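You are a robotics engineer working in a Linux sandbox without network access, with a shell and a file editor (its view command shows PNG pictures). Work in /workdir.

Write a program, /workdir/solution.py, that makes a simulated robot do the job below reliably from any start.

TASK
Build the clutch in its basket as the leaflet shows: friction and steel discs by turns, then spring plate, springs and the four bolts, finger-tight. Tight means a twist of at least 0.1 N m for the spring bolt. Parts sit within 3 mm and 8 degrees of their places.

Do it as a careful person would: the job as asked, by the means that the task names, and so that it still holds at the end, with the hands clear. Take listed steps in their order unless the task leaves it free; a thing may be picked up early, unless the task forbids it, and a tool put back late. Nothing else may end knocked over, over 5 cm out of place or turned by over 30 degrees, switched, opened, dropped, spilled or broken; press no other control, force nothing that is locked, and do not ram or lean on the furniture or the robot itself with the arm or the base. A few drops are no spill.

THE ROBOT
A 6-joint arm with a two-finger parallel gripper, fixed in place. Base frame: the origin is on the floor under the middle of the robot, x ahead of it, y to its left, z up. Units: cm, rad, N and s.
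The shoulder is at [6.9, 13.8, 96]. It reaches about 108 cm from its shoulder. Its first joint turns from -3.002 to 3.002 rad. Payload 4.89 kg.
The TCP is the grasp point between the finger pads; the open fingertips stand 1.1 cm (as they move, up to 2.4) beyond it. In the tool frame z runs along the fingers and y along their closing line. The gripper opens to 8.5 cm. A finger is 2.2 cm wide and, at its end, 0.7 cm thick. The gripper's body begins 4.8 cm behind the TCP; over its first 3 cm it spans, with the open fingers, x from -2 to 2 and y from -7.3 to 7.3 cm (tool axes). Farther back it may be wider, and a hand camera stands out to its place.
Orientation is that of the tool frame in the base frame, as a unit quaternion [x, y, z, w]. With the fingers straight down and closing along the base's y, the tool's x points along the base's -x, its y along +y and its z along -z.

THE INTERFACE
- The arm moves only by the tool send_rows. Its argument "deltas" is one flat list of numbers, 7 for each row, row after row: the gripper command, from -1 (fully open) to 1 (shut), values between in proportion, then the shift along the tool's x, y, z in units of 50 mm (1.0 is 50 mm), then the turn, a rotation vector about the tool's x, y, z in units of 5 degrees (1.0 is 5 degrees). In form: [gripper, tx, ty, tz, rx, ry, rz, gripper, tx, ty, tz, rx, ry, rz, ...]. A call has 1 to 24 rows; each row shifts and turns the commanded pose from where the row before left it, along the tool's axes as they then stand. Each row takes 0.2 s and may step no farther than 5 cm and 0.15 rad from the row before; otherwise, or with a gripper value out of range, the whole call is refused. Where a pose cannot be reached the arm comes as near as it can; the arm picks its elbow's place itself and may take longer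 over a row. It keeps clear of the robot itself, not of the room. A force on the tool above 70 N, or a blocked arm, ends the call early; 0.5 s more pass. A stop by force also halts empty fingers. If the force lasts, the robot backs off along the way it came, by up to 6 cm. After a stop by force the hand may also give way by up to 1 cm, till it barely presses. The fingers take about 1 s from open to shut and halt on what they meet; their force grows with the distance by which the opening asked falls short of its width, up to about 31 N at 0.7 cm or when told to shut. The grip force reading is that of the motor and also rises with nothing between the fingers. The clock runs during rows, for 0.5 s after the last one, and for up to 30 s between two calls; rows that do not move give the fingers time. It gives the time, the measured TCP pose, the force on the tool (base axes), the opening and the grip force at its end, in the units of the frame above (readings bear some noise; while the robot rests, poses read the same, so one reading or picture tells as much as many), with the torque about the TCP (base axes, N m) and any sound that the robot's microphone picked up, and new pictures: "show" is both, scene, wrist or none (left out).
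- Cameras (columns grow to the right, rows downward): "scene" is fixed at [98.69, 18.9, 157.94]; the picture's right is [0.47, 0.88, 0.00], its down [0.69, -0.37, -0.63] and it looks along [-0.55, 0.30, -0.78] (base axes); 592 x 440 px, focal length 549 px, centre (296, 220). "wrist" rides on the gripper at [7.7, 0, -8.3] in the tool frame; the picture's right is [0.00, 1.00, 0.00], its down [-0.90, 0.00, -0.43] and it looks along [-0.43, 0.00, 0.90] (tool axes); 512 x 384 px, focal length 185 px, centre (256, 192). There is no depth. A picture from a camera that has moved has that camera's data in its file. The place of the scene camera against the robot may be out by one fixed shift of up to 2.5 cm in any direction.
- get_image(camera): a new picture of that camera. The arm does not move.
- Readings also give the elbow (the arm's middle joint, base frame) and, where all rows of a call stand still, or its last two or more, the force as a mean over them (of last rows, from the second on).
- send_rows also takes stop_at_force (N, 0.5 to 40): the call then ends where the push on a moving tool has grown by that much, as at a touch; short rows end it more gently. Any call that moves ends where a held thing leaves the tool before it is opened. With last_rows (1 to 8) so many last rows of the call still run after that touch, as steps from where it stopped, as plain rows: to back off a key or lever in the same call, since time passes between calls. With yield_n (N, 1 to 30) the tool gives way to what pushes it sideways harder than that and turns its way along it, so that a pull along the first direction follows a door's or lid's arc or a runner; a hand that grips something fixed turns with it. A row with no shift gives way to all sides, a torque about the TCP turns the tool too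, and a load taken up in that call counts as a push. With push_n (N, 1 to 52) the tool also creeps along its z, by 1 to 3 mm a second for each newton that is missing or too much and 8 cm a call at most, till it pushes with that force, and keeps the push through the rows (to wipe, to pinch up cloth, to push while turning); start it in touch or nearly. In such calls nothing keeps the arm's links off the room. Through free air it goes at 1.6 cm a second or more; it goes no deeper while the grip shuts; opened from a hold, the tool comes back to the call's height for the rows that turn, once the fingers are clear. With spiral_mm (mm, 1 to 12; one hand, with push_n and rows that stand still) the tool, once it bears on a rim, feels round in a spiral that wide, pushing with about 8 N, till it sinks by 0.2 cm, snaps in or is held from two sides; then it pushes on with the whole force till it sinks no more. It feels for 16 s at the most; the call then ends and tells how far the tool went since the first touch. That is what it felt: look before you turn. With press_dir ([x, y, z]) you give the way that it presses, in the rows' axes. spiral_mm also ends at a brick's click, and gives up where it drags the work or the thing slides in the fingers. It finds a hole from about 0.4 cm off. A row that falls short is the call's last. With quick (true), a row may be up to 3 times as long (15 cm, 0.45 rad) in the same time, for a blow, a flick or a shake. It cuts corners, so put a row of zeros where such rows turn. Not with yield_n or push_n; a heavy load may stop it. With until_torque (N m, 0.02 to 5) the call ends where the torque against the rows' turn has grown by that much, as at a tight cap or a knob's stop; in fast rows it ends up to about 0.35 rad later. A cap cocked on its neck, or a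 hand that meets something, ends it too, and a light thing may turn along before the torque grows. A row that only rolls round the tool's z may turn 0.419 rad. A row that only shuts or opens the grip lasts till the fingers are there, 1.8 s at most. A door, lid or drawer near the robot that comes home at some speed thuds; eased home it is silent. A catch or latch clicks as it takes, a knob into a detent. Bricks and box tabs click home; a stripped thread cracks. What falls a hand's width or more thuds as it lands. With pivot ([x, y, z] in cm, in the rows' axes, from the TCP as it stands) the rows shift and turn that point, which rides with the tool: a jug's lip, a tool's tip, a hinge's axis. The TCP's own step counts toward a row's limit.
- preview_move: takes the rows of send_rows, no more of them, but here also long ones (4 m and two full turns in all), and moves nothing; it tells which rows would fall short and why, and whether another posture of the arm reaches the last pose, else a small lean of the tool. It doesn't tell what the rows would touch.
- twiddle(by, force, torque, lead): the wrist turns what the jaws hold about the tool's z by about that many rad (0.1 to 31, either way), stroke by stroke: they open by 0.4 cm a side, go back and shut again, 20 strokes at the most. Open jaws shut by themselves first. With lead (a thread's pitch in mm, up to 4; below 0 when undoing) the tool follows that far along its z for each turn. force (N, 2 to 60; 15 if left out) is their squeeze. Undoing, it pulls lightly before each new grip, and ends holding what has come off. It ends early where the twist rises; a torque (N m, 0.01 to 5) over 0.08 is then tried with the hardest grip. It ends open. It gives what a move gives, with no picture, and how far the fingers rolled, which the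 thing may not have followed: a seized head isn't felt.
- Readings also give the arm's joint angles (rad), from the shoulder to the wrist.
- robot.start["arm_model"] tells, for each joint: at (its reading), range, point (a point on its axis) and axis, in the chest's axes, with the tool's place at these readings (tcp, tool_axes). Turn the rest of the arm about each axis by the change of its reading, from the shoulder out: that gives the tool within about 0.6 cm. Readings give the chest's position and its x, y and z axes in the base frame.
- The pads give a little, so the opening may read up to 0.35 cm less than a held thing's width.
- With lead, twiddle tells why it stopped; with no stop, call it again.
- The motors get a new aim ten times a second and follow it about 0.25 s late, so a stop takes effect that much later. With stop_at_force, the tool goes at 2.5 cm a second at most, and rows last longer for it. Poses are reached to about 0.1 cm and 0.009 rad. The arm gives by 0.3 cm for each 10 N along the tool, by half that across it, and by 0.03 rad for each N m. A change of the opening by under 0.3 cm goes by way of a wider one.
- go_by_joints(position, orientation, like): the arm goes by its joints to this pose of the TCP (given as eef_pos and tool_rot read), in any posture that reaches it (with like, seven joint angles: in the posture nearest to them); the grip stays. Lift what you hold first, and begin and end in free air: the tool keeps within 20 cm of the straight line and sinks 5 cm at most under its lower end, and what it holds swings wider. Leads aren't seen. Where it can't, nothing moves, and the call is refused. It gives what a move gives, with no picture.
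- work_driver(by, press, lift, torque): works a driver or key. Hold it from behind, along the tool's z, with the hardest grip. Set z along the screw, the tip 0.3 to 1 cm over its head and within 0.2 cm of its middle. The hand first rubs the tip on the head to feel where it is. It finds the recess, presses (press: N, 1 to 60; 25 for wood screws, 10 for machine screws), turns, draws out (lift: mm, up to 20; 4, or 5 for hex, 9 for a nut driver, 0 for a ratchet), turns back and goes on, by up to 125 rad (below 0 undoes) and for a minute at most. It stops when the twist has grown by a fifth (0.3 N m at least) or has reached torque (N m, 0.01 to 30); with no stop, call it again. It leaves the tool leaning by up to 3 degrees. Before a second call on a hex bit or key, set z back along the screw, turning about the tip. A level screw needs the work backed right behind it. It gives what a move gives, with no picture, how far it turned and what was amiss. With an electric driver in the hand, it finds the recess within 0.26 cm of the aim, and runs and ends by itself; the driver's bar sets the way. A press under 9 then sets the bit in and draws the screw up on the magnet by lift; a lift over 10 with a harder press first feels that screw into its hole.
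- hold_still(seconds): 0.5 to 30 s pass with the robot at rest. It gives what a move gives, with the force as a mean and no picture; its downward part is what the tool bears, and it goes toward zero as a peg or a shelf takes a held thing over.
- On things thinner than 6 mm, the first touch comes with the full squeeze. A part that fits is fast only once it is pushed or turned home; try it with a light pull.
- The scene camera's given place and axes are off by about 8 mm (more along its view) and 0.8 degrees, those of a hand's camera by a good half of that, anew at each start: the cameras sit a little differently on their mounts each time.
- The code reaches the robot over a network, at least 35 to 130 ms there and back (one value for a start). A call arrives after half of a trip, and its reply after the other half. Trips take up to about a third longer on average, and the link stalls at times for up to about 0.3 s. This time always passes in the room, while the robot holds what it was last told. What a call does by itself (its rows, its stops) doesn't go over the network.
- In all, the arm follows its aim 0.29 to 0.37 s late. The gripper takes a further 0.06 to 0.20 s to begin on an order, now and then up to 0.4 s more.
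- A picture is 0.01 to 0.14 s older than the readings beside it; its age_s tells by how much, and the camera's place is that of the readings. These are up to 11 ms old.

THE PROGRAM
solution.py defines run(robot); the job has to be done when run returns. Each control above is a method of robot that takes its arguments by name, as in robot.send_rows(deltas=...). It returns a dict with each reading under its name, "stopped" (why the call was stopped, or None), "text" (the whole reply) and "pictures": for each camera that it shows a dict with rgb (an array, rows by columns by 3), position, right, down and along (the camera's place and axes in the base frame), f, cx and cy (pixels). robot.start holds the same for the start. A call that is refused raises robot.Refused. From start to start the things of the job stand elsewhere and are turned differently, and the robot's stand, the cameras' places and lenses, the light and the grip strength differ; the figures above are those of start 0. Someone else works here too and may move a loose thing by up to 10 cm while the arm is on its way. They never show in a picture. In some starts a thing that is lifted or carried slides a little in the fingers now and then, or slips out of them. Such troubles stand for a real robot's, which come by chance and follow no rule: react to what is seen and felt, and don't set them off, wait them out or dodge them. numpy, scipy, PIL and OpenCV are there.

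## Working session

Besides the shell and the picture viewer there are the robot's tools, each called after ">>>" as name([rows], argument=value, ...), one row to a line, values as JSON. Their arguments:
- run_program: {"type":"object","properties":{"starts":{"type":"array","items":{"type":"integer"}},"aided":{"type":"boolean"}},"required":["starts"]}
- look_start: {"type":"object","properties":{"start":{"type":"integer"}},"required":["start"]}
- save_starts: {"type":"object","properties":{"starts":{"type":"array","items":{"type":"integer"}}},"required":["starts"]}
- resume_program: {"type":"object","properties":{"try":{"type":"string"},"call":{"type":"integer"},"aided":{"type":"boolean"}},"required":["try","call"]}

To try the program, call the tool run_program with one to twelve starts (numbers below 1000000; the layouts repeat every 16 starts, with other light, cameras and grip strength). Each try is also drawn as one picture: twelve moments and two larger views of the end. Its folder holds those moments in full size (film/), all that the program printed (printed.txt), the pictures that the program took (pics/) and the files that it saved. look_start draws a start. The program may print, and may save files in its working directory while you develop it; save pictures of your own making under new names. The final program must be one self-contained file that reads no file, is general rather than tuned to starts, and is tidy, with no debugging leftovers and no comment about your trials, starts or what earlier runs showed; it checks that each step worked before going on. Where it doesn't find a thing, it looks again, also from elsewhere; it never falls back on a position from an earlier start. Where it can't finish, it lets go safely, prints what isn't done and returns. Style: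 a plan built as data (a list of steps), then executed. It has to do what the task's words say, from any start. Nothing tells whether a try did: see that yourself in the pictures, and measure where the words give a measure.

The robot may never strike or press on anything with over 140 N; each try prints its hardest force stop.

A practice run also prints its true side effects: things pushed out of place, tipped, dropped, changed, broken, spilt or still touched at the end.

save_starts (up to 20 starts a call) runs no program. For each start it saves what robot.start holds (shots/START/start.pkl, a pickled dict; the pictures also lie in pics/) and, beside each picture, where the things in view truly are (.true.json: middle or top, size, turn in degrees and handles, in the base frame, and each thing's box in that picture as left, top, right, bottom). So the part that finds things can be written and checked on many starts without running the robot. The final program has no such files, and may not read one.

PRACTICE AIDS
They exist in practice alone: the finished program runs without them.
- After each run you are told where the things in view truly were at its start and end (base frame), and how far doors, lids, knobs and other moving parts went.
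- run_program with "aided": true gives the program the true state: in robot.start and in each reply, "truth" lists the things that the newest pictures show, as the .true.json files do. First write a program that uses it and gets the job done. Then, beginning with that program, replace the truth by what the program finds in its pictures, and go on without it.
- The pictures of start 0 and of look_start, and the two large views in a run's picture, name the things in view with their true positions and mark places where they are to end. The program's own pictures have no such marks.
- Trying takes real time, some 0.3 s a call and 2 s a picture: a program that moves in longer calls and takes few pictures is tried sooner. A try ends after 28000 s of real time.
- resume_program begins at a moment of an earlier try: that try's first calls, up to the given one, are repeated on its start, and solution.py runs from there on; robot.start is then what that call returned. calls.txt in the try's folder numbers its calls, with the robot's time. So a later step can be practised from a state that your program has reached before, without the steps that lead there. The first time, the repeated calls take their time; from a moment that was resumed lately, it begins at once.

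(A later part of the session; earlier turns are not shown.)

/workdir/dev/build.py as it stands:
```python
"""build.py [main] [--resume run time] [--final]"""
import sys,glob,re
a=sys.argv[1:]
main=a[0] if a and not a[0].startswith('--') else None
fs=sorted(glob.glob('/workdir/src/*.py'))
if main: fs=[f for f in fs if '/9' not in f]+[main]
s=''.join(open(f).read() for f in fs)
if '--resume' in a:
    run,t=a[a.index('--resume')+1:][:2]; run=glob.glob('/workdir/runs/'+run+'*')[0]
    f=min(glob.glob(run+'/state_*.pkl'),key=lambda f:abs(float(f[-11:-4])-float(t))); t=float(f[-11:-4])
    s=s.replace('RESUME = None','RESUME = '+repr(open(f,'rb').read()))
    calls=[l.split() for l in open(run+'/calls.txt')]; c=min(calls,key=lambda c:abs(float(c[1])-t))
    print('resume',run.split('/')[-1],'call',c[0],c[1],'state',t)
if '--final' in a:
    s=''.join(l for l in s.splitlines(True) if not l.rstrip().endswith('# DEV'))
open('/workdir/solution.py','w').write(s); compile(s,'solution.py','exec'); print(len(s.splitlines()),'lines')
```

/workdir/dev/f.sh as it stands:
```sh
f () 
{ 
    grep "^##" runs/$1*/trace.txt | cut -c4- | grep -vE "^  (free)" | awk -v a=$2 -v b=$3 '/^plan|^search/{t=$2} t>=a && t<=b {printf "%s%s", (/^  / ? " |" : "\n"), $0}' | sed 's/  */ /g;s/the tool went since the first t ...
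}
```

>>> run_program(starts=[48,54])

```text
start 48: the program ran to its end; ended at 734 s after 185 calls; force stops 0; side effects: none; picture: runs/026_start48/film.png
truly, at the start (base frame, cm): friction disc middle [24.8, 49.2, 75.5], turned 1.0 degrees; toothed steel disc middle [62.5, 47.8, 75.5], turned 11.0 degrees; friction disc middle [10.4, 49.1, 75.5], turned 23.0 degrees; toothed steel disc middle [76.8, 48.7, 75.5], turned 25.0 degrees; friction disc middle [24.7, 63.6, 75.5], turned 45.0 degrees; toothed steel disc middle [61.6, 62.2, 75.5], turned 39.0 degrees; friction disc middle [10.3, 63.5, 75.5], turned 67.0 degrees; spring plate middle [72.2, 65.7, 76.4], turned -76.0 degrees; clutch spring middle [28.8, 47.8, 76.9], turned 132.0 degrees; clutch spring middle [43.6, 52.1, 75.2], turned -164.0 degrees; clutch spring middle [45.3, 47.9, 77.1], turned 0.0 degrees; clutch spring middle [47.1, 52.1, 75.2], turned 164.0 degrees; spring bolt middle [36.1, 42.9, 75.8], turned 0.0 degrees; spring bolt middle [32.9, 38.6, 75.1], turned 26.0 degrees; spring bolt middle [45.3, 42.9, 75.8], turned 0.0 degrees; spring bolt middle [49.9, 42.9, 75.8], turned 0.0 degrees
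truly, at the end (base frame, cm): friction disc middle [24.8, 49.2, 75.5], turned 1.0 degrees; toothed steel disc middle [62.5, 47.8, 75.5], turned 11.0 degrees; friction disc middle [10.4, 49.1, 75.5], turned 23.0 degrees; toothed steel disc middle [76.8, 48.7, 75.5], turned 25.0 degrees; friction disc middle [24.7, 63.6, 75.5], turned 45.0 degrees; toothed steel disc middle [61.6, 62.2, 75.5], turned 39.0 degrees; friction disc middle [10.3, 63.5, 75.5], turned 67.0 degrees; spring plate middle [72.2, 65.7, 76.4], turned -76.0 degrees; clutch spring middle [28.8, 47.8, 76.9], turned 132.0 degrees; clutch spring middle [43.6, 52.1, 75.2], turned -164.0 degrees; clutch spring middle [44.9, 47.9, 77.1], turned 0.0 degrees; clutch spring middle [47.1, 52.1, 75.2], turned 164.0 degrees; spring bolt middle [41.2, 64.8, 82.2], turned -29.0 degrees; spring bolt middle [32.9, 38.6, 75.1], turned 26.0 degrees; spring bolt middle [44.8, 64.8, 82.2], turned 30.0 degrees; spring bolt middle [41.2, 61.2, 82.1], turned -31.0 degrees

start 54: the program ran to its end; ended at 650 s after 105 calls; force stops 0; side effects: none; picture: runs/026_start54/film.png
truly, at the start (base frame, cm): friction disc middle [18.1, 64.7, 75.5], turned -1.0 degrees; toothed steel disc middle [57.6, 64.2, 75.5], turned 5.0 degrees; friction disc middle [3.7, 65.0, 75.5], turned 21.0 degrees; toothed steel disc middle [72.0, 63.6, 75.5], turned 19.0 degrees; friction disc middle [18.4, 79.1, 75.5], turned 43.0 degrees; toothed steel disc middle [58.2, 78.6, 75.5], turned 33.0 degrees; friction disc middle [4.0, 79.4, 75.5], turned 65.0 degrees; spring plate middle [68.7, 82.8, 76.3], turned 74.0 degrees; clutch spring middle [32.3, 66.4, 75.2], turned 110.0 degrees; clutch spring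 middle [35.7, 62.9, 77.1], turned 0.0 degrees; clutch spring middle [43.2, 67.9, 75.2], turned -57.0 degrees; clutch spring middle [44.9, 59.5, 77.1], turned -24.0 degrees; spring bolt middle [29.6, 54.0, 75.1], turned 119.0 degrees; spring bolt middle [35.7, 57.9, 75.8], turned 0.0 degrees; spring bolt middle [36.2, 52.2, 75.1], turned 166.0 degrees; spring bolt middle [47.9, 53.1, 75.1], turned 2.0 degrees
truly, at the end (base frame, cm): friction disc middle [18.1, 64.7, 75.5], turned -1.0 degrees; toothed steel disc middle [57.6, 64.2, 75.5], turned 5.0 degrees; friction disc middle [3.7, 65.0, 75.5], turned 21.0 degrees; toothed steel disc middle [72.0, 63.6, 75.5], turned 19.0 degrees; friction disc middle [18.4, 79.1, 75.5], turned 43.0 degrees; toothed steel disc middle [58.2, 78.6, 75.5], turned 33.0 degrees; friction disc middle [4.0, 79.4, 75.5], turned 65.0 degrees; spring plate middle [68.7, 82.8, 76.3], turned 74.0 degrees; clutch spring middle [32.3, 66.4, 75.2], turned 110.0 degrees; clutch spring middle [35.7, 62.9, 77.1], turned 0.0 degrees; clutch spring middle [43.2, 67.9, 75.2], turned -57.0 degrees; clutch spring middle [42.0, 58.6, 77.1], turned -18.0 degrees; spring bolt middle [36.2, 79.8, 82.2], turned 102.0 degrees; spring bolt middle [39.8, 79.8, 82.2], turned 7.0 degrees; spring bolt middle [36.2, 76.2, 82.1], turned 148.0 degrees; spring bolt middle [47.9, 53.1, 75.1], turned 2.0 degrees
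```

```bash
cd /workdir && grep -hE "twiddle|tight|trouble|snug" runs/026_start*/trace.txt | cut -c1-230
```

```text
##   twiddle 151.3 [44.84, 64.88, 85.24] 19.024 7 None None
##   twiddle 210.9 [44.84, 64.86, 85.01] 15.708 6 None None
##   twiddle 247.3 [44.9, 64.85, 84.96] 5.271 4 None None
##   snug 21.8 1.33 [0.14, 0.15, 0.11, 0.08]
##   tight 0.147 0.15
##   twiddle 371.1 [41.13, 64.83, 85.38] 19.024 7 None None
##   twiddle 431.3 [41.14, 64.85, 85.1] 15.708 6 None None
##   twiddle 455.7 [41.14, 64.82, 85.04] 2.443 3 it turns too hard, or the strokes slip, at about 0.17 N m None
##   snug 22.1 1.33 [0.03, 0.01, 0.0, 0.0, -0.09, -0.03, 0.02, 0.17, 0.13, 0.12]
##   tight 0.17 0.12
##   twiddle 579.2 [41.16, 61.17, 85.2] 19.024 7 None None
##   twiddle 638.8 [41.15, 61.14, 85.06] 15.708 6 None None
##   twiddle 666.0 [41.17, 61.19, 84.86] 2.618 3 the twist at the wrist rose to the torque asked for None
##   snug 22.1 1.32 [0.12, 0.12, 0.07, 0.06, 0.05, 0.07, 0.02, -0.01, -0.04, -0.12, -0.06, -0.05, 0.1, 0.16, 0.14, 0.12]
##   tight 0.155 0.0
##   twiddle 143.1 [39.83, 79.85, 85.54] 18.85 7 None None
##   twiddle 204.3 [39.88, 79.87, 85.14] 15.708 6 None None
##   twiddle 237.0 [39.86, 79.88, 85.12] 3.508 4 the twist at the wrist rose to the torque asked for None
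##   snug 39.2 1.27 [0.34]
##   tight 0.343 0.09
##   twiddle 343.0 [36.16, 79.83, 85.51] 18.85 7 None None
##   twiddle 403.9 [36.14, 79.82, 85.11] 15.708 6 None None
##   twiddle 437.3 [36.14, 79.9, 85.05] 3.892 4 the twist at the wrist rose to the torque asked for None
##   snug 38.6 1.28 [0.3]
##   tight 0.303 0.09
##   twiddle 544.2 [36.19, 76.12, 85.3] 18.85 7 None None
##   twiddle 603.9 [36.18, 76.13, 85.09] 15.708 6 None None
##   twiddle 628.2 [36.16, 76.14, 85.06] 2.443 3 the twist at the wrist rose to the torque asked for None
##   snug 38.8 1.35 [0.22]
##   tight 0.223 -0.0
```

```bash
cd /workdir && python3 dev/build.py; grep -l -i crack runs/02*/trace.txt
```

```text
2040 lines
```

>>> run_program(starts=[52,53,55,56,58,60])

```text
start 52: the program ran to its end; ended at 843 s after 262 calls; force stops 0; side effects: none; picture: runs/027_start52/film.png
truly, at the start (base frame, cm): friction disc middle [23.7, 56.1, 75.5], turned 3.0 degrees; toothed steel disc middle [61.4, 56.8, 75.5], turned 6.0 degrees; friction disc middle [9.3, 55.2, 75.5], turned 25.0 degrees; toothed steel disc middle [75.8, 56.5, 75.5], turned 20.0 degrees; friction disc middle [22.9, 70.4, 75.5], turned 47.0 degrees; toothed steel disc middle [61.6, 71.2, 75.5], turned 34.0 degrees; friction disc middle [8.5, 69.6, 75.5], turned 69.0 degrees; spring plate middle [76.2, 78.3, 76.4], turned -156.0 degrees; clutch spring middle [35.5, 63.4, 74.8], turned 1.0 degrees; clutch spring middle [38.0, 64.2, 74.8], turned -180.0 degrees; clutch spring middle [48.6, 66.3, 77.2], turned -87.0 degrees; clutch spring middle [54.3, 65.4, 75.8], turned -49.0 degrees; spring bolt middle [35.8, 48.2, 75.1], turned -142.0 degrees; spring bolt middle [40.7, 54.2, 75.8], turned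 1.0 degrees; spring bolt middle [45.3, 54.2, 75.8], turned 1.0 degrees; spring bolt middle [49.9, 54.3, 75.8], turned 1.0 degrees
truly, at the end (base frame, cm): friction disc middle [43.0, 73.1, 79.0], turned -60.0 degrees; friction disc middle [43.0, 73.0, 77.5], turned 120.0 degrees; friction disc middle [43.1, 73.0, 78.5], turned -120.0 degrees; spring plate middle [43.0, 73.0, 80.2], turned -90.0 degrees; clutch spring middle [35.5, 63.4, 74.8], turned 1.0 degrees; clutch spring middle [38.0, 64.2, 74.8], turned -180.0 degrees; clutch spring middle [44.9, 74.8, 80.9], turned -162.0 degrees; clutch spring middle [41.2, 74.9, 80.9], turned -10.0 degrees; spring bolt middle [35.8, 48.2, 75.1], turned -142.0 degrees; spring bolt middle [40.7, 54.2, 75.8], turned 1.0 degrees; spring bolt middle [45.3, 54.2, 75.8], turned 1.0 degrees; spring bolt middle [49.9, 54.3, 75.8], turned 1.0 degrees; disc board middle [16.1, 62.8, 74.7], turned 3.0 degrees; funnel middle [-18.0, 81.9, 101.0], turned 0.0 degrees; bolt holder middle [43.0, 56.8, 75.4], turned 1.0 degrees; clutch leaflet middle [34.6, 97.2, 87.3], turned -1.0 degrees
spring 3: no spring can be taken
spring 3: no spring can be taken
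spring 3: no spring can be taken
spring 3: no spring can be taken
spring 3: no spring can be taken
spring 3: no spring can be taken
spring 3: no spring can be taken
Not done: spring 3, spring 4, bolt 1, bolt 2, bolt 3, bolt 4

start 53: the program ran to its end; ended at 898 s after 304 calls; force stops 0; side effects: none; picture: runs/027_start53/film.png
truly, at the start (base frame, cm): friction disc middle [23.8, 58.9, 75.5], turned -1.0 degrees; toothed steel disc middle [62.6, 58.2, 75.5], turned 7.0 degrees; friction disc middle [9.4, 59.1, 75.5], turned 21.0 degrees; toothed steel disc middle [76.9, 57.9, 75.5], turned 20.0 degrees; friction disc middle [24.0, 73.3, 75.5], turned 43.0 degrees; toothed steel disc middle [62.8, 72.7, 75.5], turned 29.0 degrees; friction disc middle [9.6, 73.5, 75.5], turned 65.0 degrees; spring plate middle [64.3, 63.0, 76.6], turned 17.0 degrees; clutch spring middle [26.9, 58.5, 76.6], turned -130.0 degrees; clutch spring middle [40.6, 60.4, 77.1], turned 7.0 degrees; clutch spring middle [47.5, 63.8, 77.1], turned -38.0 degrees; clutch spring middle [51.5, 60.6, 77.1], turned -39.0 degrees; spring bolt middle [37.3, 48.5, 75.1], turned -146.0 degrees; spring bolt middle [41.6, 52.6, 75.8], turned -44.0 degrees; spring bolt middle [43.7, 47.3, 75.1], turned -23.0 degrees; spring bolt middle [51.8, 49.3, 75.0], turned 140.0 degrees
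truly, at the end (base frame, cm): friction disc middle [43.0, 73.0, 78.0], turned 0.0 degrees; friction disc middle [43.1, 73.0, 79.0], turned -60.0 degrees; friction disc middle [43.0, 73.0, 77.5], turned 120.0 degrees; friction disc middle [43.0, 73.0, 78.5], turned -120.0 degrees; spring plate middle [43.1, 73.0, 80.2], turned 0.0 degrees; clutch spring middle [41.2, 71.1, 80.9], turned -178.0 degrees; clutch spring middle [34.3, 67.4, 74.8], turned -161.0 degrees; clutch spring middle [45.0, 74.8, 80.9], turned -82.0 degrees; clutch spring middle [41.3, 74.8, 80.9], turned -44.0 degrees; spring bolt middle [37.3, 48.5, 75.1], turned -146.0 degrees; spring bolt middle [42.9, 50.5, 75.0], turned 135.0 degrees; spring bolt middle [43.7, 47.3, 75.1], turned -23.0 degrees; spring bolt middle [51.8, 49.3, 75.0], turned 140.0 degrees; disc board middle [69.8, 65.2, 74.7], turned -1.0 degrees; bolt holder middle [43.2, 58.3, 75.4], turned 7.0 degrees
spring 2: the arm was stopped: stopped in row 11: the held thing left the tool; the commanded pose is now the measured one
spring 4: no spring can be taken
spring 4: no spring can be taken
spring 4: no spring can be taken
spring 4: no spring can be taken
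spring 4: no spring can be taken
spring 4: no spring can be taken
spring 4: no spring can be taken
Not done: spring 4, bolt 1, bolt 2, bolt 3, bolt 4

start 55: the program ran to its end; ended at 1625 s after 466 calls; force stops 0; side effects: none; picture: runs/027_start55/film.png
truly, at the start (base frame, cm): friction disc middle [18.1, 61.1, 75.5], turned 1.0 degrees; toothed steel disc middle [57.7, 61.1, 75.5], turned 10.0 degrees; friction disc middle [3.7, 60.8, 75.5], turned 23.0 degrees; toothed steel disc middle [72.1, 61.9, 75.5], turned 24.0 degrees; friction disc middle [17.8, 75.5, 75.5], turned 45.0 degrees; toothed steel disc middle [56.9, 75.5, 75.5], turned 38.0 degrees; friction disc middle [3.4, 75.2, 75.5], turned 67.0 degrees; spring plate middle [65.3, 73.6, 76.6], turned -14.0 degrees; clutch spring middle [22.0, 59.4, 76.9], turned 6.0 degrees; clutch spring middle [38.3, 68.0, 75.2], turned -94.0 degrees; clutch spring middle [41.9, 69.0, 74.8], turned 178.0 degrees; clutch spring middle [48.1, 71.4, 74.8], turned -93.0 degrees; spring bolt middle [31.1, 52.3, 75.1], turned 126.0 degrees; spring bolt middle [35.7, 57.9, 75.8], turned 0.0 degrees; spring bolt middle [35.5, 53.6, 75.1], turned -46.0 degrees; spring bolt middle [44.9, 57.9, 75.8], turned 0.0 degrees
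truly, at the end (base frame, cm): friction disc middle [38.1, 77.9, 79.0], turned 180.0 degrees; spring plate middle [38.1, 78.0, 80.2], turned 0.0 degrees; clutch spring middle [36.2, 79.8, 80.9], turned 60.0 degrees; clutch spring middle [39.9, 79.7, 80.9], turned -138.0 degrees; clutch spring middle [36.2, 76.2, 80.9], turned -111.0 degrees; clutch spring middle [39.9, 76.1, 80.9], turned 139.0 degrees; spring bolt middle [39.9, 76.1, 82.2], turned 63.0 degrees; spring bolt middle [39.9, 79.8, 82.2], turned 5.0 degrees; spring bolt middle [36.2, 76.1, 82.1], turned -75.0 degrees; spring bolt middle [36.2, 79.8, 82.2], turned -19.0 degrees; clutch leaflet middle [45.5, 99.1, 87.3], turned 5.0 degrees; bolt holder middle [37.9, 60.5, 75.4], turned 0.0 degrees; disc board middle [64.5, 68.7, 74.7], turned 3.0 degrees; disc board middle [10.7, 68.1, 74.7], turned 1.0 degrees
steel disc (layer 2): the arm was stopped: stopped in row 8: the held thing left the tool; the commanded pose is now the measured one
spring 3: the spring is not where it was
The clutch is built.

start 56: the program ran to its end; ended at 1504 s after 414 calls; force stops 0; side effects: none; picture: runs/027_start56/film.png
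truly, at the start (base frame, cm): friction disc middle [19.5, 48.3, 75.5], turned -2.0 degrees; toothed steel disc middle [58.1, 48.6, 75.5], turned 8.0 degrees; friction disc middle [5.1, 48.7, 75.5], turned 20.0 degrees; toothed steel disc middle [72.5, 48.7, 75.5], turned 22.0 degrees; friction disc middle [19.9, 62.7, 75.5], turned 42.0 degrees; toothed steel disc middle [57.9, 63.0, 75.5], turned 36.0 degrees; friction disc middle [5.5, 63.1, 75.5], turned 64.0 degrees; spring plate middle [75.1, 65.3, 76.4], turned -91.0 degrees; clutch spring middle [24.6, 53.3, 75.8], turned 24.0 degrees; clutch spring middle [33.3, 56.8, 77.2], turned -145.0 degrees; clutch spring middle [40.3, 53.9, 74.8], turned 179.0 degrees; clutch spring middle [51.6, 56.2, 75.8], turned -96.0 degrees; spring bolt middle [32.7, 41.8, 75.8], turned -1.0 degrees; spring bolt middle [37.3, 41.7, 75.8], turned -1.0 degrees; spring bolt middle [41.9, 41.6, 75.8], turned -1.0 degrees; spring bolt middle [46.5, 41.5, 75.8], turned -1.0 degrees
truly, at the end (base frame, cm): friction disc middle [38.0, 63.0, 79.0], turned -60.0 degrees; spring plate middle [38.1, 63.0, 80.2], turned -90.0 degrees; clutch spring middle [36.1, 61.1, 80.9], turned -29.0 degrees; clutch spring middle [39.9, 64.7, 80.9], turned -168.0 degrees; clutch spring middle [39.9, 61.2, 80.9], turned -150.0 degrees; clutch spring middle [36.2, 64.9, 80.9], turned -57.0 degrees; spring bolt middle [36.2, 61.1, 82.1], turned -67.0 degrees; spring bolt middle [39.9, 64.8, 82.2], turned 8.0 degrees; spring bolt middle [36.2, 64.8, 82.2], turned -3.0 degrees; spring bolt middle [39.9, 61.1, 82.2], turned 2.0 degrees; clutch leaflet middle [35.8, 86.0, 87.3], turned -11.0 degrees; bolt holder middle [39.5, 44.3, 75.4], turned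 -2.0 degrees; disc board middle [65.2, 55.9, 74.7], turned 1.0 degrees; disc board middle [12.5, 55.7, 74.7], turned -2.0 degrees
The clutch is built.

start 58: the program ran to its end; ended at 1580 s after 497 calls; force stops 0; side effects: none; picture: runs/027_start58/film.png
truly, at the start (base frame, cm): friction disc middle [24.1, 54.2, 75.5], turned 0.0 degrees; toothed steel disc middle [62.6, 60.7, 75.5], turned 6.0 degrees; friction disc middle [9.7, 54.2, 75.5], turned 22.0 degrees; toothed steel disc middle [77.0, 60.3, 75.5], turned 20.0 degrees; friction disc middle [24.1, 68.6, 75.5], turned 44.0 degrees; toothed steel disc middle [63.0, 75.1, 75.5], turned 34.0 degrees; friction disc middle [9.7, 68.6, 75.5], turned 66.0 degrees; spring plate middle [71.1, 75.7, 76.6], turned 78.0 degrees; clutch spring middle [27.4, 54.1, 76.8], turned 21.0 degrees; clutch spring middle [39.4, 63.2, 75.2], turned -151.0 degrees; clutch spring middle [48.0, 64.3, 75.2], turned 87.0 degrees; clutch spring middle [53.9, 60.3, 74.8], turned 87.0 degrees; spring bolt middle [36.6, 46.6, 75.1], turned -14.0 degrees; spring bolt middle [40.7, 52.9, 75.8], turned 0.0 degrees; spring bolt middle [44.7, 48.0, 75.1], turned 164.0 degrees; spring bolt middle [56.3, 50.1, 75.1], turned -76.0 degrees
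truly, at the end (base frame, cm): friction disc middle [43.1, 72.9, 79.0], turned -60.0 degrees; spring plate middle [43.1, 73.0, 80.2], turned 90.0 degrees; clutch spring middle [41.2, 71.1, 80.9], turned -69.0 degrees; clutch spring middle [41.2, 74.8, 80.9], turned -101.0 degrees; clutch spring middle [44.9, 74.9, 80.9], turned 45.0 degrees; clutch spring middle [44.9, 71.2, 80.9], turned -148.0 degrees; spring bolt middle [41.2, 71.1, 82.1], turned -60.0 degrees; spring bolt middle [44.9, 74.8, 82.2], turned -17.0 degrees; spring bolt middle [41.2, 74.8, 82.2], turned 123.0 degrees; spring bolt middle [44.9, 71.1, 82.2], turned -71.0 degrees; clutch leaflet middle [32.2, 93.5, 87.3], turned 3.0 degrees; bolt holder middle [42.9, 55.5, 75.4], turned 0.0 degrees; disc board middle [70.0, 67.7, 74.7], turned -1.0 degrees; disc board middle [16.9, 61.4, 74.7], turned 0.0 degrees
bolt 1: the arm was stopped: fell short
The clutch is built.

start 60: the program ran to its end; ended at 1955 s after 598 calls; force stops 0; side effects: none; picture: runs/027_start60/film.png
truly, at the start (base frame, cm): friction disc middle [23.8, 56.0, 75.5], turned 4.0 degrees; toothed steel disc middle [61.3, 57.8, 75.5], turned 7.0 degrees; friction disc middle [9.4, 55.0, 75.5], turned 26.0 degrees; toothed steel disc middle [75.7, 57.8, 75.5], turned 21.0 degrees; friction disc middle [22.9, 70.3, 75.5], turned 48.0 degrees; toothed steel disc middle [61.3, 72.2, 75.5], turned 35.0 degrees; friction disc middle [8.5, 69.4, 75.5], turned 70.0 degrees; spring plate middle [65.2, 75.8, 76.6], turned 62.0 degrees; clutch spring middle [29.6, 53.2, 75.8], turned -48.0 degrees; clutch spring middle [40.9, 62.9, 75.2], turned 85.0 degrees; clutch spring middle [45.3, 57.9, 77.1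], turned 0.0 degrees; clutch spring middle [55.7, 54.8, 75.8], turned -156.0 degrees; spring bolt middle [43.8, 46.7, 75.1], turned 0.0 degrees; spring bolt middle [38.6, 48.5, 75.1], turned -83.0 degrees; spring bolt middle [49.3, 46.9, 75.1], turned -152.0 degrees; spring bolt middle [58.8, 47.6, 75.1], turned -87.0 degrees
truly, at the end (base frame, cm): friction disc middle [43.0, 73.0, 79.0], turned 180.0 degrees; friction disc middle [43.1, 73.0, 78.5], turned -60.0 degrees; friction disc middle [43.0, 73.0, 77.5], turned 120.0 degrees; friction disc middle [43.0, 73.0, 78.0], turned -121.0 degrees; spring plate middle [43.0, 73.0, 80.2], turned 90.0 degrees; clutch spring middle [44.8, 71.1, 80.9], turned -8.0 degrees; clutch spring middle [44.8, 74.9, 80.9], turned 35.0 degrees; clutch spring middle [41.1, 74.8, 80.9], turned 48.0 degrees; clutch spring middle [41.2, 71.1, 80.9], turned 154.0 degrees; spring bolt middle [44.8, 74.8, 82.2], turned 2.0 degrees; spring bolt middle [43.1, 76.4, 80.7], turned -44.0 degrees; spring bolt middle [41.2, 74.8, 82.2], turned 4.0 degrees; spring bolt middle [41.2, 71.2, 82.1], turned -83.0 degrees; disc board middle [16.2, 62.7, 74.7], turned 4.0 degrees; funnel middle [-18.0, 81.9, 101.0], turned 0.0 degrees; bolt holder middle [43.0, 55.5, 75.4], turned 0.0 degrees
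friction disc (layer 7): the spring has shifted in the fingers
spring 4: the spring is not held as it should be
spring 4: the spring is not where it was
bolt 1: the bolt has shifted in the fingers
bolt 1: no bolt can be taken
bolt 4: no bolt can be taken
bolt 4: no bolt can be taken
bolt 4: no bolt can be taken
bolt 4: no bolt can be taken
bolt 4: no bolt can be taken
bolt 4: no bolt can be taken
bolt 4: no bolt can be taken
Not done: bolt 4
```

```bash
cd /workdir && . dev/f.sh; echo == 52; f 027_start52 420 620 400 | cut -c1-300; echo; echo == 53; f 027_start53 440 700 400; echo; echo == 60; f 027_start60 300 1100 420 | grep -v "^plan[^|]*| refit[^|]*$"; echo == 58; grep -B6 "trouble" runs/027_start58/trace.txt | cut -c1-200
```

```text
== 52

plan 437.4 spring [-4.9 -8.9 0.8] rest 30.6 w 1.65 lean 20 59 tilt 11 ['spring']
plan 437.4 spring [-7.4 -9.7 0.8] rest 31.0 w 1.65 lean 20 59 tilt 11 ['spring']
plan 437.4 spring [-4.9 -8.9 0.8] rest 30.6 w 1.65 lean 20 59 tilt 11 ['spring']
plan 437.4 spring [-7.4 -9.7 0.8] rest 31.0 w 1.65 lean 20 59 tilt 11 ['spring']
plan 437.4 spring [-4.9 -8.9 0.8] rest 30.6 w 1.65 lean 20 59 tilt 11 ['spring']
plan 437.4 spring [-7.4 -9.7 0.8] rest 31.0 w 1.65 lean 20 59 tilt 11 ['spring']
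plan 437.4 spring [-4.9 -8.9 0.8] rest 30.6 w 1.65 lean 20 59 tilt 11 ['spring']
plan 437.4 spring [-7.4 -9.7 0.8] rest 31.0 w 1.65 lean 20 59 tilt 11 ['spring']
trouble: no spring can be taken | looks 0.0 36
search 495.0 {'friction': 0, 'steel': 0, 'plate': 0, 'spring': 2, 'bolt': 4}
plan 495.0 spring [-5. -8.9 0.8] rest 30.8 w 1.65 lean 20 59 tilt 11 ['spring']
plan 495.0 spring [-7.5 -9.7 0.8] rest 31.0 w 1.65 lean 20 59 tilt 11 ['spring']
plan 495.0 spring [-5. -8.9 0.8] rest 30.8 w 1.65 lean 20 59 tilt 11 ['spring']
plan 495.0 spring [-7.5 -9.7 0.8] rest 31.0 w 1.65 lean 20 59 tilt 11 ['spring']
plan 495.0 spring [-5. -8.9 0.8] rest 30.8 w 1.65 lean 20 59 tilt 11 ['spring']
plan 495.0 spring [-7.5 -9.7 0.8] rest 31.0 w 1.65 lean 20 59 tilt 11 ['spring']
plan 495.0 spring [-5. -8.9 0.8] rest 30.8 w 1.65 lean 20 59 tilt 11 ['spring']
plan 495.0 spring [-7.5 -9.7 0.8] rest 31.0 w 1.65 lean 20 59 tilt 11 ['spring']
trouble: no spring can be taken | looks 0.0 36
search 560.6 {'friction': 0, 'steel': 0, 'plate': 0, 'spring': 2, 'bolt': 4}
plan 560.6 spring [-5. -8.9 0.8] rest 30.7 w 1.65 lean 20 59 tilt 11 ['spring']
plan 560.6 spring [-7.5 -9.7 0.8] rest 31.2 w 1.65 lean 20 59 tilt 11 ['spring']
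plan 560.6 spring [-5. -8.9 0.8] rest 30.7 w 1.65 lean 20 59 tilt 11 ['spring']
plan 560.6 spring [-7.5 -9.7 0.8] rest 31.2 w 1.65 lean 20 59 tilt 11 ['spring']
plan 560.6 spring [-5. -8.9 0.8] rest 30.7 w 1.65 lean 20 59 tilt 11 ['spring']
plan 560.6 spring [-7.5 -9.7 0.8] rest 31.2 w 1.65 lean 20 59 tilt 11 ['spring']
plan 560.6 spring [-5. -8.9 0.8] rest 30.7 w 1.65 lean 20 59 tilt 11 ['spring']
plan 560.6 spring [-7.5 -9.7 0.8] rest 31.2 w 1.65 lean 20 59 tilt 11 ['spring']
trouble: no spring can be taken | looks 0.0 36
search 618.7 {'friction': 0, 'steel': 0, 'plate': 0, 'spring': 2, 'bolt': 4}
plan 618.7 spring [-5. -8.9 0.8] rest 30.8 w 1.65 lean 20 59 tilt 11 ['spring']
plan 618.7 spring [-7.5 -9.7 0.8] rest 31.1 w 1.65 lean 20 59 tilt 11 ['spring']
plan 618.7 spring [-5. -8.9 0.8] rest 30.8 w 1.65 lean 20 59 tilt 11 ['spring']
plan 618.7 spring [-7.5 -9.7 0.8] rest 31.1 w 1.65 lean 20 59 tilt 11 ['spring']
plan 618.7 spring [-5. -8.9 0.8] rest 30.8 w 1.65 lean 20 59 tilt 11 ['spring']
plan 618.7 spring [-7.5 -9.7 0.8] rest 31.1 w 1.65 lean 20 59 tilt 11 ['spring']
plan 618.7 spring [-5. -8.9 0.8] rest 30.8 w 1.65 lean 20 59 tilt 11 ['spring']
plan 618.7 spring [-7.5 -9.7 0.8] rest 31.1 w 1.65 lean 20 59 tilt 11 ['spring']
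trouble: no spring can be taken | looks 0.0 36

== 53

search 445.9 {'friction': 0, 'steel': 0, 'plate': 0, 'spring': 3, 'bolt': 4}
plan 445.9 spring [ 8.6 -12.4 3.1] basket 0.1 w 1.65 | refit spring [-0.03 -0.01 0.02] tilt 0 0.0 share 0.79 0.89
plan 482.3 spring [ 8.6 -12.4 3.2] basket 0.1 w 1.65 | took [-0.1 -0.01 0.07] 1.67 | in hand [ 0.19 -0. 0. ] [-0. 0. -0.] 0.43 1.61 | lowered 2.44 [0.1, 0.1, -0.2] | press {} [] | lowered 1.86 [-0.7, -1.9, -0.5] | press {'sp': 3} [': [0.16, -0.14, -0.02]'] | lowered -0.03 [0.4, -0.2, 0.4] | looks 1.0 36
plan 517.4 spring [-16.2 -14.4 2.7] basket 0.1 w 1.65 | refit spring [ 0.05 -0.07 -0.01] tilt 0 0.0 share 0.63 0.73
plan 525.8 spring [-16.1 -14.5 2.7] basket 0.1 w 1.65 | took [0.03 0.01 0.01] 1.68 | in hand [-0.07 -0. 0. ] [ 0. 0. -0.] 0.73 1.68 | lowered -0.04 [-0.4, 0.0, 0.2] | looks 1.0 36
trouble: no spring can be taken | looks 0.0 36
search 587.2 {'friction': 0, 'steel': 0, 'plate': 0, 'spring': 1, 'bolt': 2}
trouble: no spring can be taken | looks 0.0 36
search 633.7 {'friction': 0, 'steel': 0, 'plate': 0, 'spring': 1, 'bolt': 4}
trouble: no spring can be taken | looks 0.0 36
search 696.4 {'friction': 0, 'steel': 0, 'plate': 0, 'spring': 1, 'bolt': 3}
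trouble: no spring can be taken | looks 0.0 36

== 60

plan 305.0 friction [-33.6 -17.8 1.7] basket 0.7 w 1.95 | took [ 0.03 -0.1 0.06] 1.96 | in hand [-0.16 -0.13 0.06] [-0.1 -0.1 -0.6] 0.89 1.96 | looks 0.72 36 | stack 0.06
plan 341.5 steel [ 32.6 -15.2 1.6] basket 0.8 w 1.42 | took [0.01 0.03 0.02] 1.45 | in hand [0.2 0.01 0.06] [ 0.2 -0.1 1.7] 0.88 1.45 | looks 1.0 36 | stack -0.05
plan 373.1 friction [-19.3 -17. 1.7] basket 0.9 w 1.22 lean 0 0 tilt 0 ['spring']
plan 384.4 spring [-13.4 -19.8 1.8] rest 11.0 w 1.65 | took [-0.09 0.04 0.05] 1.65 | in hand [ 0. -0. 0.] [-0. 0. 0.] 0.22 1.65
trouble: the spring has shifted in the fingers | looks 0.0 36
search 438.5 {'friction': 1, 'steel': 0, 'plate': 1, 'spring': 4, 'bolt': 3}
plan 474.8 friction [-19.2 -16.9 1.7] basket 0.9 w 1.22 | took [-0.02 -0.04 0.02] 1.24 | in hand [-0.07 0.08 0.04] [ 0.1 -0.4 2.1] 0.81 1.24 | looks 0.69 36 | stack 0.0
plan 515.2 plate [-20.1 -2.6 1.9] basket 1.9 w 2.2 | took [0.13 0.12 0.02] 2.2 | in hand [-0.01 -0.15 -0.01] [-0. -0.6 0.1] 0.82 2.2 | lowered 1.5 [-1.5, -1.1, -0.3] | press {} [] | lowered 1.5 [-0.7, -1.5, 7.3] | press {'sp': 3} [': [0.04, -0.06, -1.52]'] | lowered -0.03 [-1.2, -0.1, 0.2] | looks 0.75 [-0.03 0.05 -0.04]
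plan 549.7 spring [ -2.1 -10.1 1.2] basket 0.1 w 1.65 | took [-0.02 0.02 0.01] 1.68 | in hand [0.19 0. 0. ] [-0. 0. 0.] 0.4 1.68 | lowered 0.76 [0.2, -0.1, 0.3] | press {} [] | lowered -0.03 [1.4, -2.5, 1.2] | looks 0.97 36
plan 582.3 spring [ 2.3 -15.1 3.2] basket 0.1 w 1.65 | took [ 0.01 -0.1 -0.06] 1.7 | in hand [-0.04 0. -0. ] [-0. 0. 0.] 0.38 1.7 | lowered -0.0 [0.6, -0.1, 1.1] | looks 1.0 36
plan 611.3 spring [ 12.6 -18.2 1.8] basket 0.1 w 1.65 | took [-0.02 -0.01 -0.08] 1.68 | in hand [-0.03 0. 0. ] [-0. 0. 0.] 0.65 1.68 | lowered 1.19 [0.8, 1.3, 0.3] | press {} [] | lowered 0.35 [3.2, -0.6, 1.4] | press {'sp': 3} [': [0.03, -0.17, -0.03]'] | lowered -0.02 [-0.5, 2.1, 1.4] | looks 1.0 36
plan 646.4 spring [-27.1 -10.1 1.9] basket 0.1 w 1.65 | took [-0.02 0.01 0.01] 0.02
trouble: the spring is not held as it should be
trouble: the spring is not where it was | looks 0.0 36
search 694.5 {'friction': 0, 'steel': 0, 'plate': 0, 'spring': 1, 'bolt': 4}
plan 725.6 spring [-25.8 -2.5 1.8] basket 0.1 w 1.65 | took [-0.07 -0.03 0.09] 1.7 | in hand [-0.23 -0. 0. ] [-0. 0. 0.] 0.52 1.7 | lowered 0.82 [-1.1, 3.4, -0.7] | press {} [] | lowered 0.32 [0.4, 5.2, 2.1] | press {'sp': 3} [': [-0.03, 0.01, -0.13]'] | lowered -0.13 [3.0, 1.3, 4.5] | looks 1.0 36
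plan 777.4 bolt [ -4.5 -24.4 1.2] basket 0.0 w 1.33 | took [-0.01 0.07 0.04] 1.24 | in hand [-0.01 0. 0. ] [0. 0. 0.] 0.22 1.24
trouble: the bolt has shifted in the fingers | looks 0.0 36
search 826.8 {'friction': 0, 'steel': 0, 'plate': 0, 'spring': 0, 'bolt': 2}
trouble: no bolt can be taken | looks 0.0 36
search 878.8 {'friction': 0, 'steel': 0, 'plate': 0, 'spring': 0, 'bolt': 3}
plan 908.0 bolt [ 0.7 -26.2 1.2] basket 0.0 w 1.33 | took [ 0.03 -0.05 0.04] 1.4 | in hand [ 0.02 -0. -0. ] [ 0. 0. -0.] 0.29 1.4 | lowered -0.03 [2.2, 3.1, 0.6] | tw 989.3 [44.83, 74.84, 85.36] 19.024 7 | tw 1051.3 [44.86, 74.88, 85.13] 15.708 6 | tw 1079.9 [44.85, 74.87, 85.12] 5.271 3 | snug 21.7 1.33 [0.02, -0.04, -0.05, 0.03, 0.09, 0.16, 0.15, 0.13] | tight 0.16 0.13 | looks 1.0 36
== 58
send 731.6 [44.96 74.88 86.46] [45.16, 74.92, 86.32] [-1.7, -1.5, 24.5] 0.0 0.01  
send 732.4 [44.96 74.88 86.46] [45.14, 74.87, 86.33] [-1.7, -0.9, 24.0] 0.0 0.01  
send 733.3 [44.96 74.88 86.46] [45.14, 74.85, 86.33] [-1.3, -5.4, 24.5] 0.0 0.01  
##   snug 33.9 0.01 [0.02, -0.01, -0.01, 0.02, 0.03, 0.01, -0.02, -0.05, -0.06, 0.01, -0.05, -0.03, -0.02, -0.03, -0.03, -0.04, 0.01, -0.04, 0.0, 0.04, 0.0, 0.01, 0.0, -0.03, -0.02, 0.02, 0.02, 0.0, -
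send 735.4 [44.96 74.88 86.46] [45.16, 74.9, 86.34] [0.5, -0.2, 0.0] 2.13 2.11  
send 736.3 [44.96 74.88 87.26] [45.05, 74.87, 85.76] [0.0, -0.2, 1.0] 2.13 2.11  
## trouble: the arm was stopped: fell short
```

```bash
cd /workdir && . dev/f.sh; grep -n -A22 "in hand" runs/027_start58/trace.txt | awk -F'[-:]' '1' | grep -B22 -A6 -m1 "twiddle" | cut -c1-230; echo ...; grep -A14 "trouble" runs/027_start58/trace.txt | cut -c1-200; f 027_start58 640 1000 500; echo == 60;  grep -B3 -A12 "trouble: the bolt has shifted" runs/027_start60/trace.txt | cut -c1-220; echo == 53; grep -B10 -A3 "trouble: the arm" runs/027_start53/trace.txt | cut -c1-200
```

```text
552-send 640.7 [44.81 70.93 86.19] [44.95, 71.15, 86.21] [0.0, 0.5, 0.5] 2.29 2.32  
553-resync [-0.06 -0.25 -0.02] [ 0.003 -0.001 -0.004]
554-send 642.6 [40.59 75.36 87.05] [40.59, 75.34, 87.07] [0.1, 0.3, 0.0] 2.29 2.32  
555-picture 71 642.6
556-##   looks 1.0 36
557-## plan 642.6 bolt [ -2.4 -20.    1.9] basket 0.1 w 1.33 lean 0 0 tilt 0 []
558-send 645.6 [49.74 58.82 82.55] [49.6, 58.62, 82.65] [0.0, 0.5, -0.3] 2.13 2.13  
559-resync [ 0.2   0.14 -0.1 ] [-0.006  0.003  0.007]
560-picture 72 645.6
561-send 648.4 [31.52 58.82 82.55] [31.42, 58.93, 82.46] [0.0, 0.4, 0.1] 2.13 2.13  
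562-picture 73 648.4
563-send 651.1 [40.56 52.89 81.46] [40.58, 53.02, 81.27] [0.7, 0.1, 0.7] 2.13 2.13  
564-resync [-0.13 -0.02  0.19] [ 0.     0.    -0.003]
565-picture 74 651.1
566-##   free 1.4 0.13 0.66
--
580:##   in hand [ 0.12  0.   -0.  ] [0. 0. 0.] 0.4 1.38
581-send 664.3 [44.79 74.76 86.67] [44.86, 74.81, 86.7] [0.1, 0.6, 0.1] 0.0 1.38  
582-send 665.3 [44.74 74.73 86.64] [44.84, 74.8, 86.61] [-0.6, 0.4, 0.0] 0.0 1.38  
583-settled 1 [-0.058 -0.031  0.055]
584-send 666.7 [44.74 74.73 85.67] [44.88, 74.73, 85.88] [-1.1, -2.2, -1.7] 0.0 1.38 stopped in row 4: the force on the tool changed by as much as was asked; the commanded pose now lies on the row's line, as far along as the tool 
585-##   lowered 0.04 [-1.1, -2.2, -1.7]
586-##   twiddle 697.5 [45.06, 74.87, 86.5] 6.458 3 the grip shut on nothing None
587-send 698.6 [45.06 74.87 85.99] [45.06, 74.88, 86.49] [0.3, -1.1, 10.1] 0.01 0.01  
588-send 699.6 [45.06 74.86 85.48] [45.01, 74.82, 86.47] [-1.5, -2.4, 17.0] 0.01 0.01  
589-send 700.7 [45.1  74.9  84.99] [44.96, 74.88, 86.46] [-4.4, -2.8, 26.1] 0.01 0.01  
590-settled 3 [ 0.1   -0.01  -0.693]
591-send 701.5 [44.96 74.88 86.46] [45.0, 74.9, 86.46] [-5.5, -3.4, 26.4] 0.01 0.01  
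592-send 702.4 [44.96 74.88 86.46] [44.99, 74.9, 86.46] [-4.1, -3.5, 26.6] 0.0 0.01  
...
## trouble: the arm was stopped: fell short
send 737.5 [45.05 74.87 85.76] [45.06, 74.87, 85.75] [0.6, -0.2, -0.2] 2.8099999999999996 2.81  
send 738.8 [45.05 74.87 87.76] [45.06, 74.86, 87.79] [-1.0, 0.2, -0.6] 2.8099999999999996 2.81  
send 739.6 [45.05 74.87 87.76] [45.06, 74.86, 87.77] [0.1, -0.3, 0.1] 2.8099999999999996 2.81  
send 741.1 [47.38 69.19 87.05] [47.22, 69.09, 86.94] [-1.0, 0.3, 0.0] 2.8099999999999996 2.81  
picture 76 741.1
##   looks 1.0 36
send 746.3 [44.8  74.77 88.03] [44.99, 74.83, 88.1] [-1.0, 0.1, -0.7] 2.13 2.08  
send 747.3 [44.66 74.72 87.98] [44.85, 74.73, 88.1] [0.2, -0.7, -0.9] 2.13 2.08  
settled 1 [-0.051  0.036 -0.072]
send 750.2 [44.66 74.72 84.98] [44.75, 74.65, 85.07] [1.1, 0.2, -1.4] 2.13 2.11 stopped in row 10: the force on the tool changed by as much as was asked; the commanded pose now lies on the row's line,
settled 0 [0.049 0.116 0.008]
##   twiddle 813.3 [44.87, 74.85, 84.79] 19.024 7 None None
send 814.4 [44.87 74.85 84.99] [44.88, 74.83, 84.99] [0.4, 0.3, -0.6] 2.84 2.84  
send 815.4 [44.86 74.86 85.05] [44.88, 74.83, 84.98] [-0.8, -0.1, -0.1] 2.84 2.84  

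plan 642.6 bolt [ -2.4 -20. 1.9] basket 0.1 w 1.33 | refit bolt [ 0. -0.01 -0. ] tilt 0 0.0 share 0.66 0.82
plan 651.1 bolt [ -2.4 -20.1 1.9] basket 0.1 w 1.33 | took [-0.03 -0.12 0.09] 1.38 | in hand [ 0.12 0. -0. ] [0. 0. 0.] 0.4 1.38 | lowered 0.04 [-1.1, -2.2, -1.7] | tw 697.5 [45.06, 74.87, 86.5] 6.458 3 the grip shut on nothing | snug 33.9 0.01 [0.02, -0.01, -0.01, 0.02, 0.03, 0.01, -0.02, -0.05, -0.06, 0.01, -0.05, -0.03, -0.02, -0.03, -0.03, -0.04, 0.01, -0.04, 0.0, 0.04, 0.0, 0.01, 0.0, -0.03, -0.02, 0.02, 0.02, 0.0, -0.01, 0.01, 0.02, -0.01, 0.0, 0.01, 0.04, 0.03]
trouble: the arm was stopped: fell short | looks 1.0 36 | tw 813.3 [44.87, 74.85, 84.79] 19.024 7 | tw 876.8 [44.88, 74.85, 84.99] 15.708 6 | tw 901.8 [44.86, 74.84, 85.0] 1.449 3 TQ | snug 43.9 1.26 [0.34] | tight 0.338 0.07
plan 921.5 bolt [ 1.7 -24.9 1.2] basket 0.0 w 1.33 | refit bolt [ 0. -0.03 0.01] tilt 0 0.0 share 0.79 0.96
plan 930.3 bolt [ 1.7 -24.9 1.2] basket 0.0 w 1.33 | took [ 0.02 -0.01 -0.01] 1.21 | in hand [-0.05 -0. 0. ] [0. 0. 0.] 0.27 1.21 | lowered 0.4 [-0.4, 0.1, -0.6] | press {} [] | lowered 0.36 [1.8, -2.3, 5.1] | press {'sp': 3} [': [0.04, -0.06, -0.38]'] | lowered -0.01 [0.6, 0.6, 1.6] | tw 1016.5 [41.17, 74.87, 85.39] 19.024 7 | tw 1076.3 [41.15, 74.79, 85.19] 15.708 6 | tw 1109.7 [41.18, 74.83, 85.14] 3.159 4 TQ | snug 43.8 1.28 [0.33] | tight 0.328 0.08 | looks 1.0 36
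== 60
send 791.2 [44.69 74.89 88.04] [44.67, 75.07, 88.04] [-0.4, -0.6, -0.1] 0.0 1.24  
picture 104 791.2
##   in hand [-0.01  0.    0.  ] [0. 0. 0.] 0.22 1.24
## trouble: the bolt has shifted in the fingers
send 792.9 [44.69 74.89 88.04] [44.68, 75.06, 88.05] [0.5, 0.0, 0.0] 2.0 1.99  
send 794.3 [44.69 74.89 90.04] [44.64, 75.03, 90.06] [0.0, -0.3, 0.1] 2.0 1.99  
send 795.3 [44.69 74.89 90.04] [44.65, 75.03, 90.06] [0.0, -0.8, -0.8] 2.0 1.99  
send 796.9 [44.48 80.99 86.96] [44.45, 81.22, 87.06] [-0.8, 0.5, 1.3] 2.0 1.99  
resync [-0.23  0.03 -0.1 ] [-0.004  0.001 -0.001]
picture 105 796.9
##   looks 0.0 36
send 799.9 [77.31 63.06 87.96] [77.43, 62.8, 87.96] [-1.0, 0.2, 0.0] 8.5 8.52  
resync [ 0.15 -0.25 -0.02] [ 0.001 -0.004 -0.002]
picture 106 799.9
send 803.1 [62.33 75.71 87.96] [62.24, 75.97, 88.0] [-0.8, -0.5, 0.0] 8.5 8.52  
resync [-0.25 -0.1   0.01] [-0.006  0.003  0.005]
== 53
## plan 408.5 spring [ -2.5 -12.6   3.2] basket 0.1 w 1.65 lean 0 0 tilt 0 []
send 410.4 [40.71 60.39 81.7 ] [40.64, 60.25, 81.77] [0.1, -0.8, 0.1] 3.3499999999999996 3.41  
send 411.5 [40.76 60.49 81.66] [40.77, 60.4, 81.68] [0.1, -0.5, 0.2] 3.3499999999999996 3.41  
settled 1 [-0.057 -0.01   0.023]
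send 413.3 [40.76 60.49 79.62] [40.77, 60.39, 79.66] [-0.5, 1.0, -0.6] 3.3499999999999996 3.41  
settled 0 [-0.057 -0.     0.003]
send 414.6 [40.76 60.49 79.62] [40.76, 60.39, 79.67] [0.5, -0.3, -0.6] 0.0 1.66  
##   took [0.05 0.   0.01] 1.66
send 415.9 [40.76 60.49 81.62] [40.72, 60.39, 81.66] [-0.7, -0.7, 0.0] 0.0 1.66  
send 418.7 [41.33 74.82 87.82] [41.21, 74.65, 87.81] [0.0, 0.3, -1.1] 0.0 0.0 stopped in row 11: the held thing left the tool; the commanded pose is now the measured one 
## trouble: the arm was stopped: stopped in row 11: the held thing left the tool; the commanded pose is now the measured one
send 420.1 [41.21 74.65 87.81] [41.22, 74.64, 87.81] [-0.3, 0.5, -0.4] 2.0 1.97  
send 421.4 [41.21 74.65 89.81] [41.2, 74.63, 89.89] [0.0, -0.5, 0.1] 2.0 1.97  
send 422.3 [41.21 74.65 89.81] [41.2, 74.64, 89.87] [0.0, -0.1, -0.7] 2.0 1.97  
```

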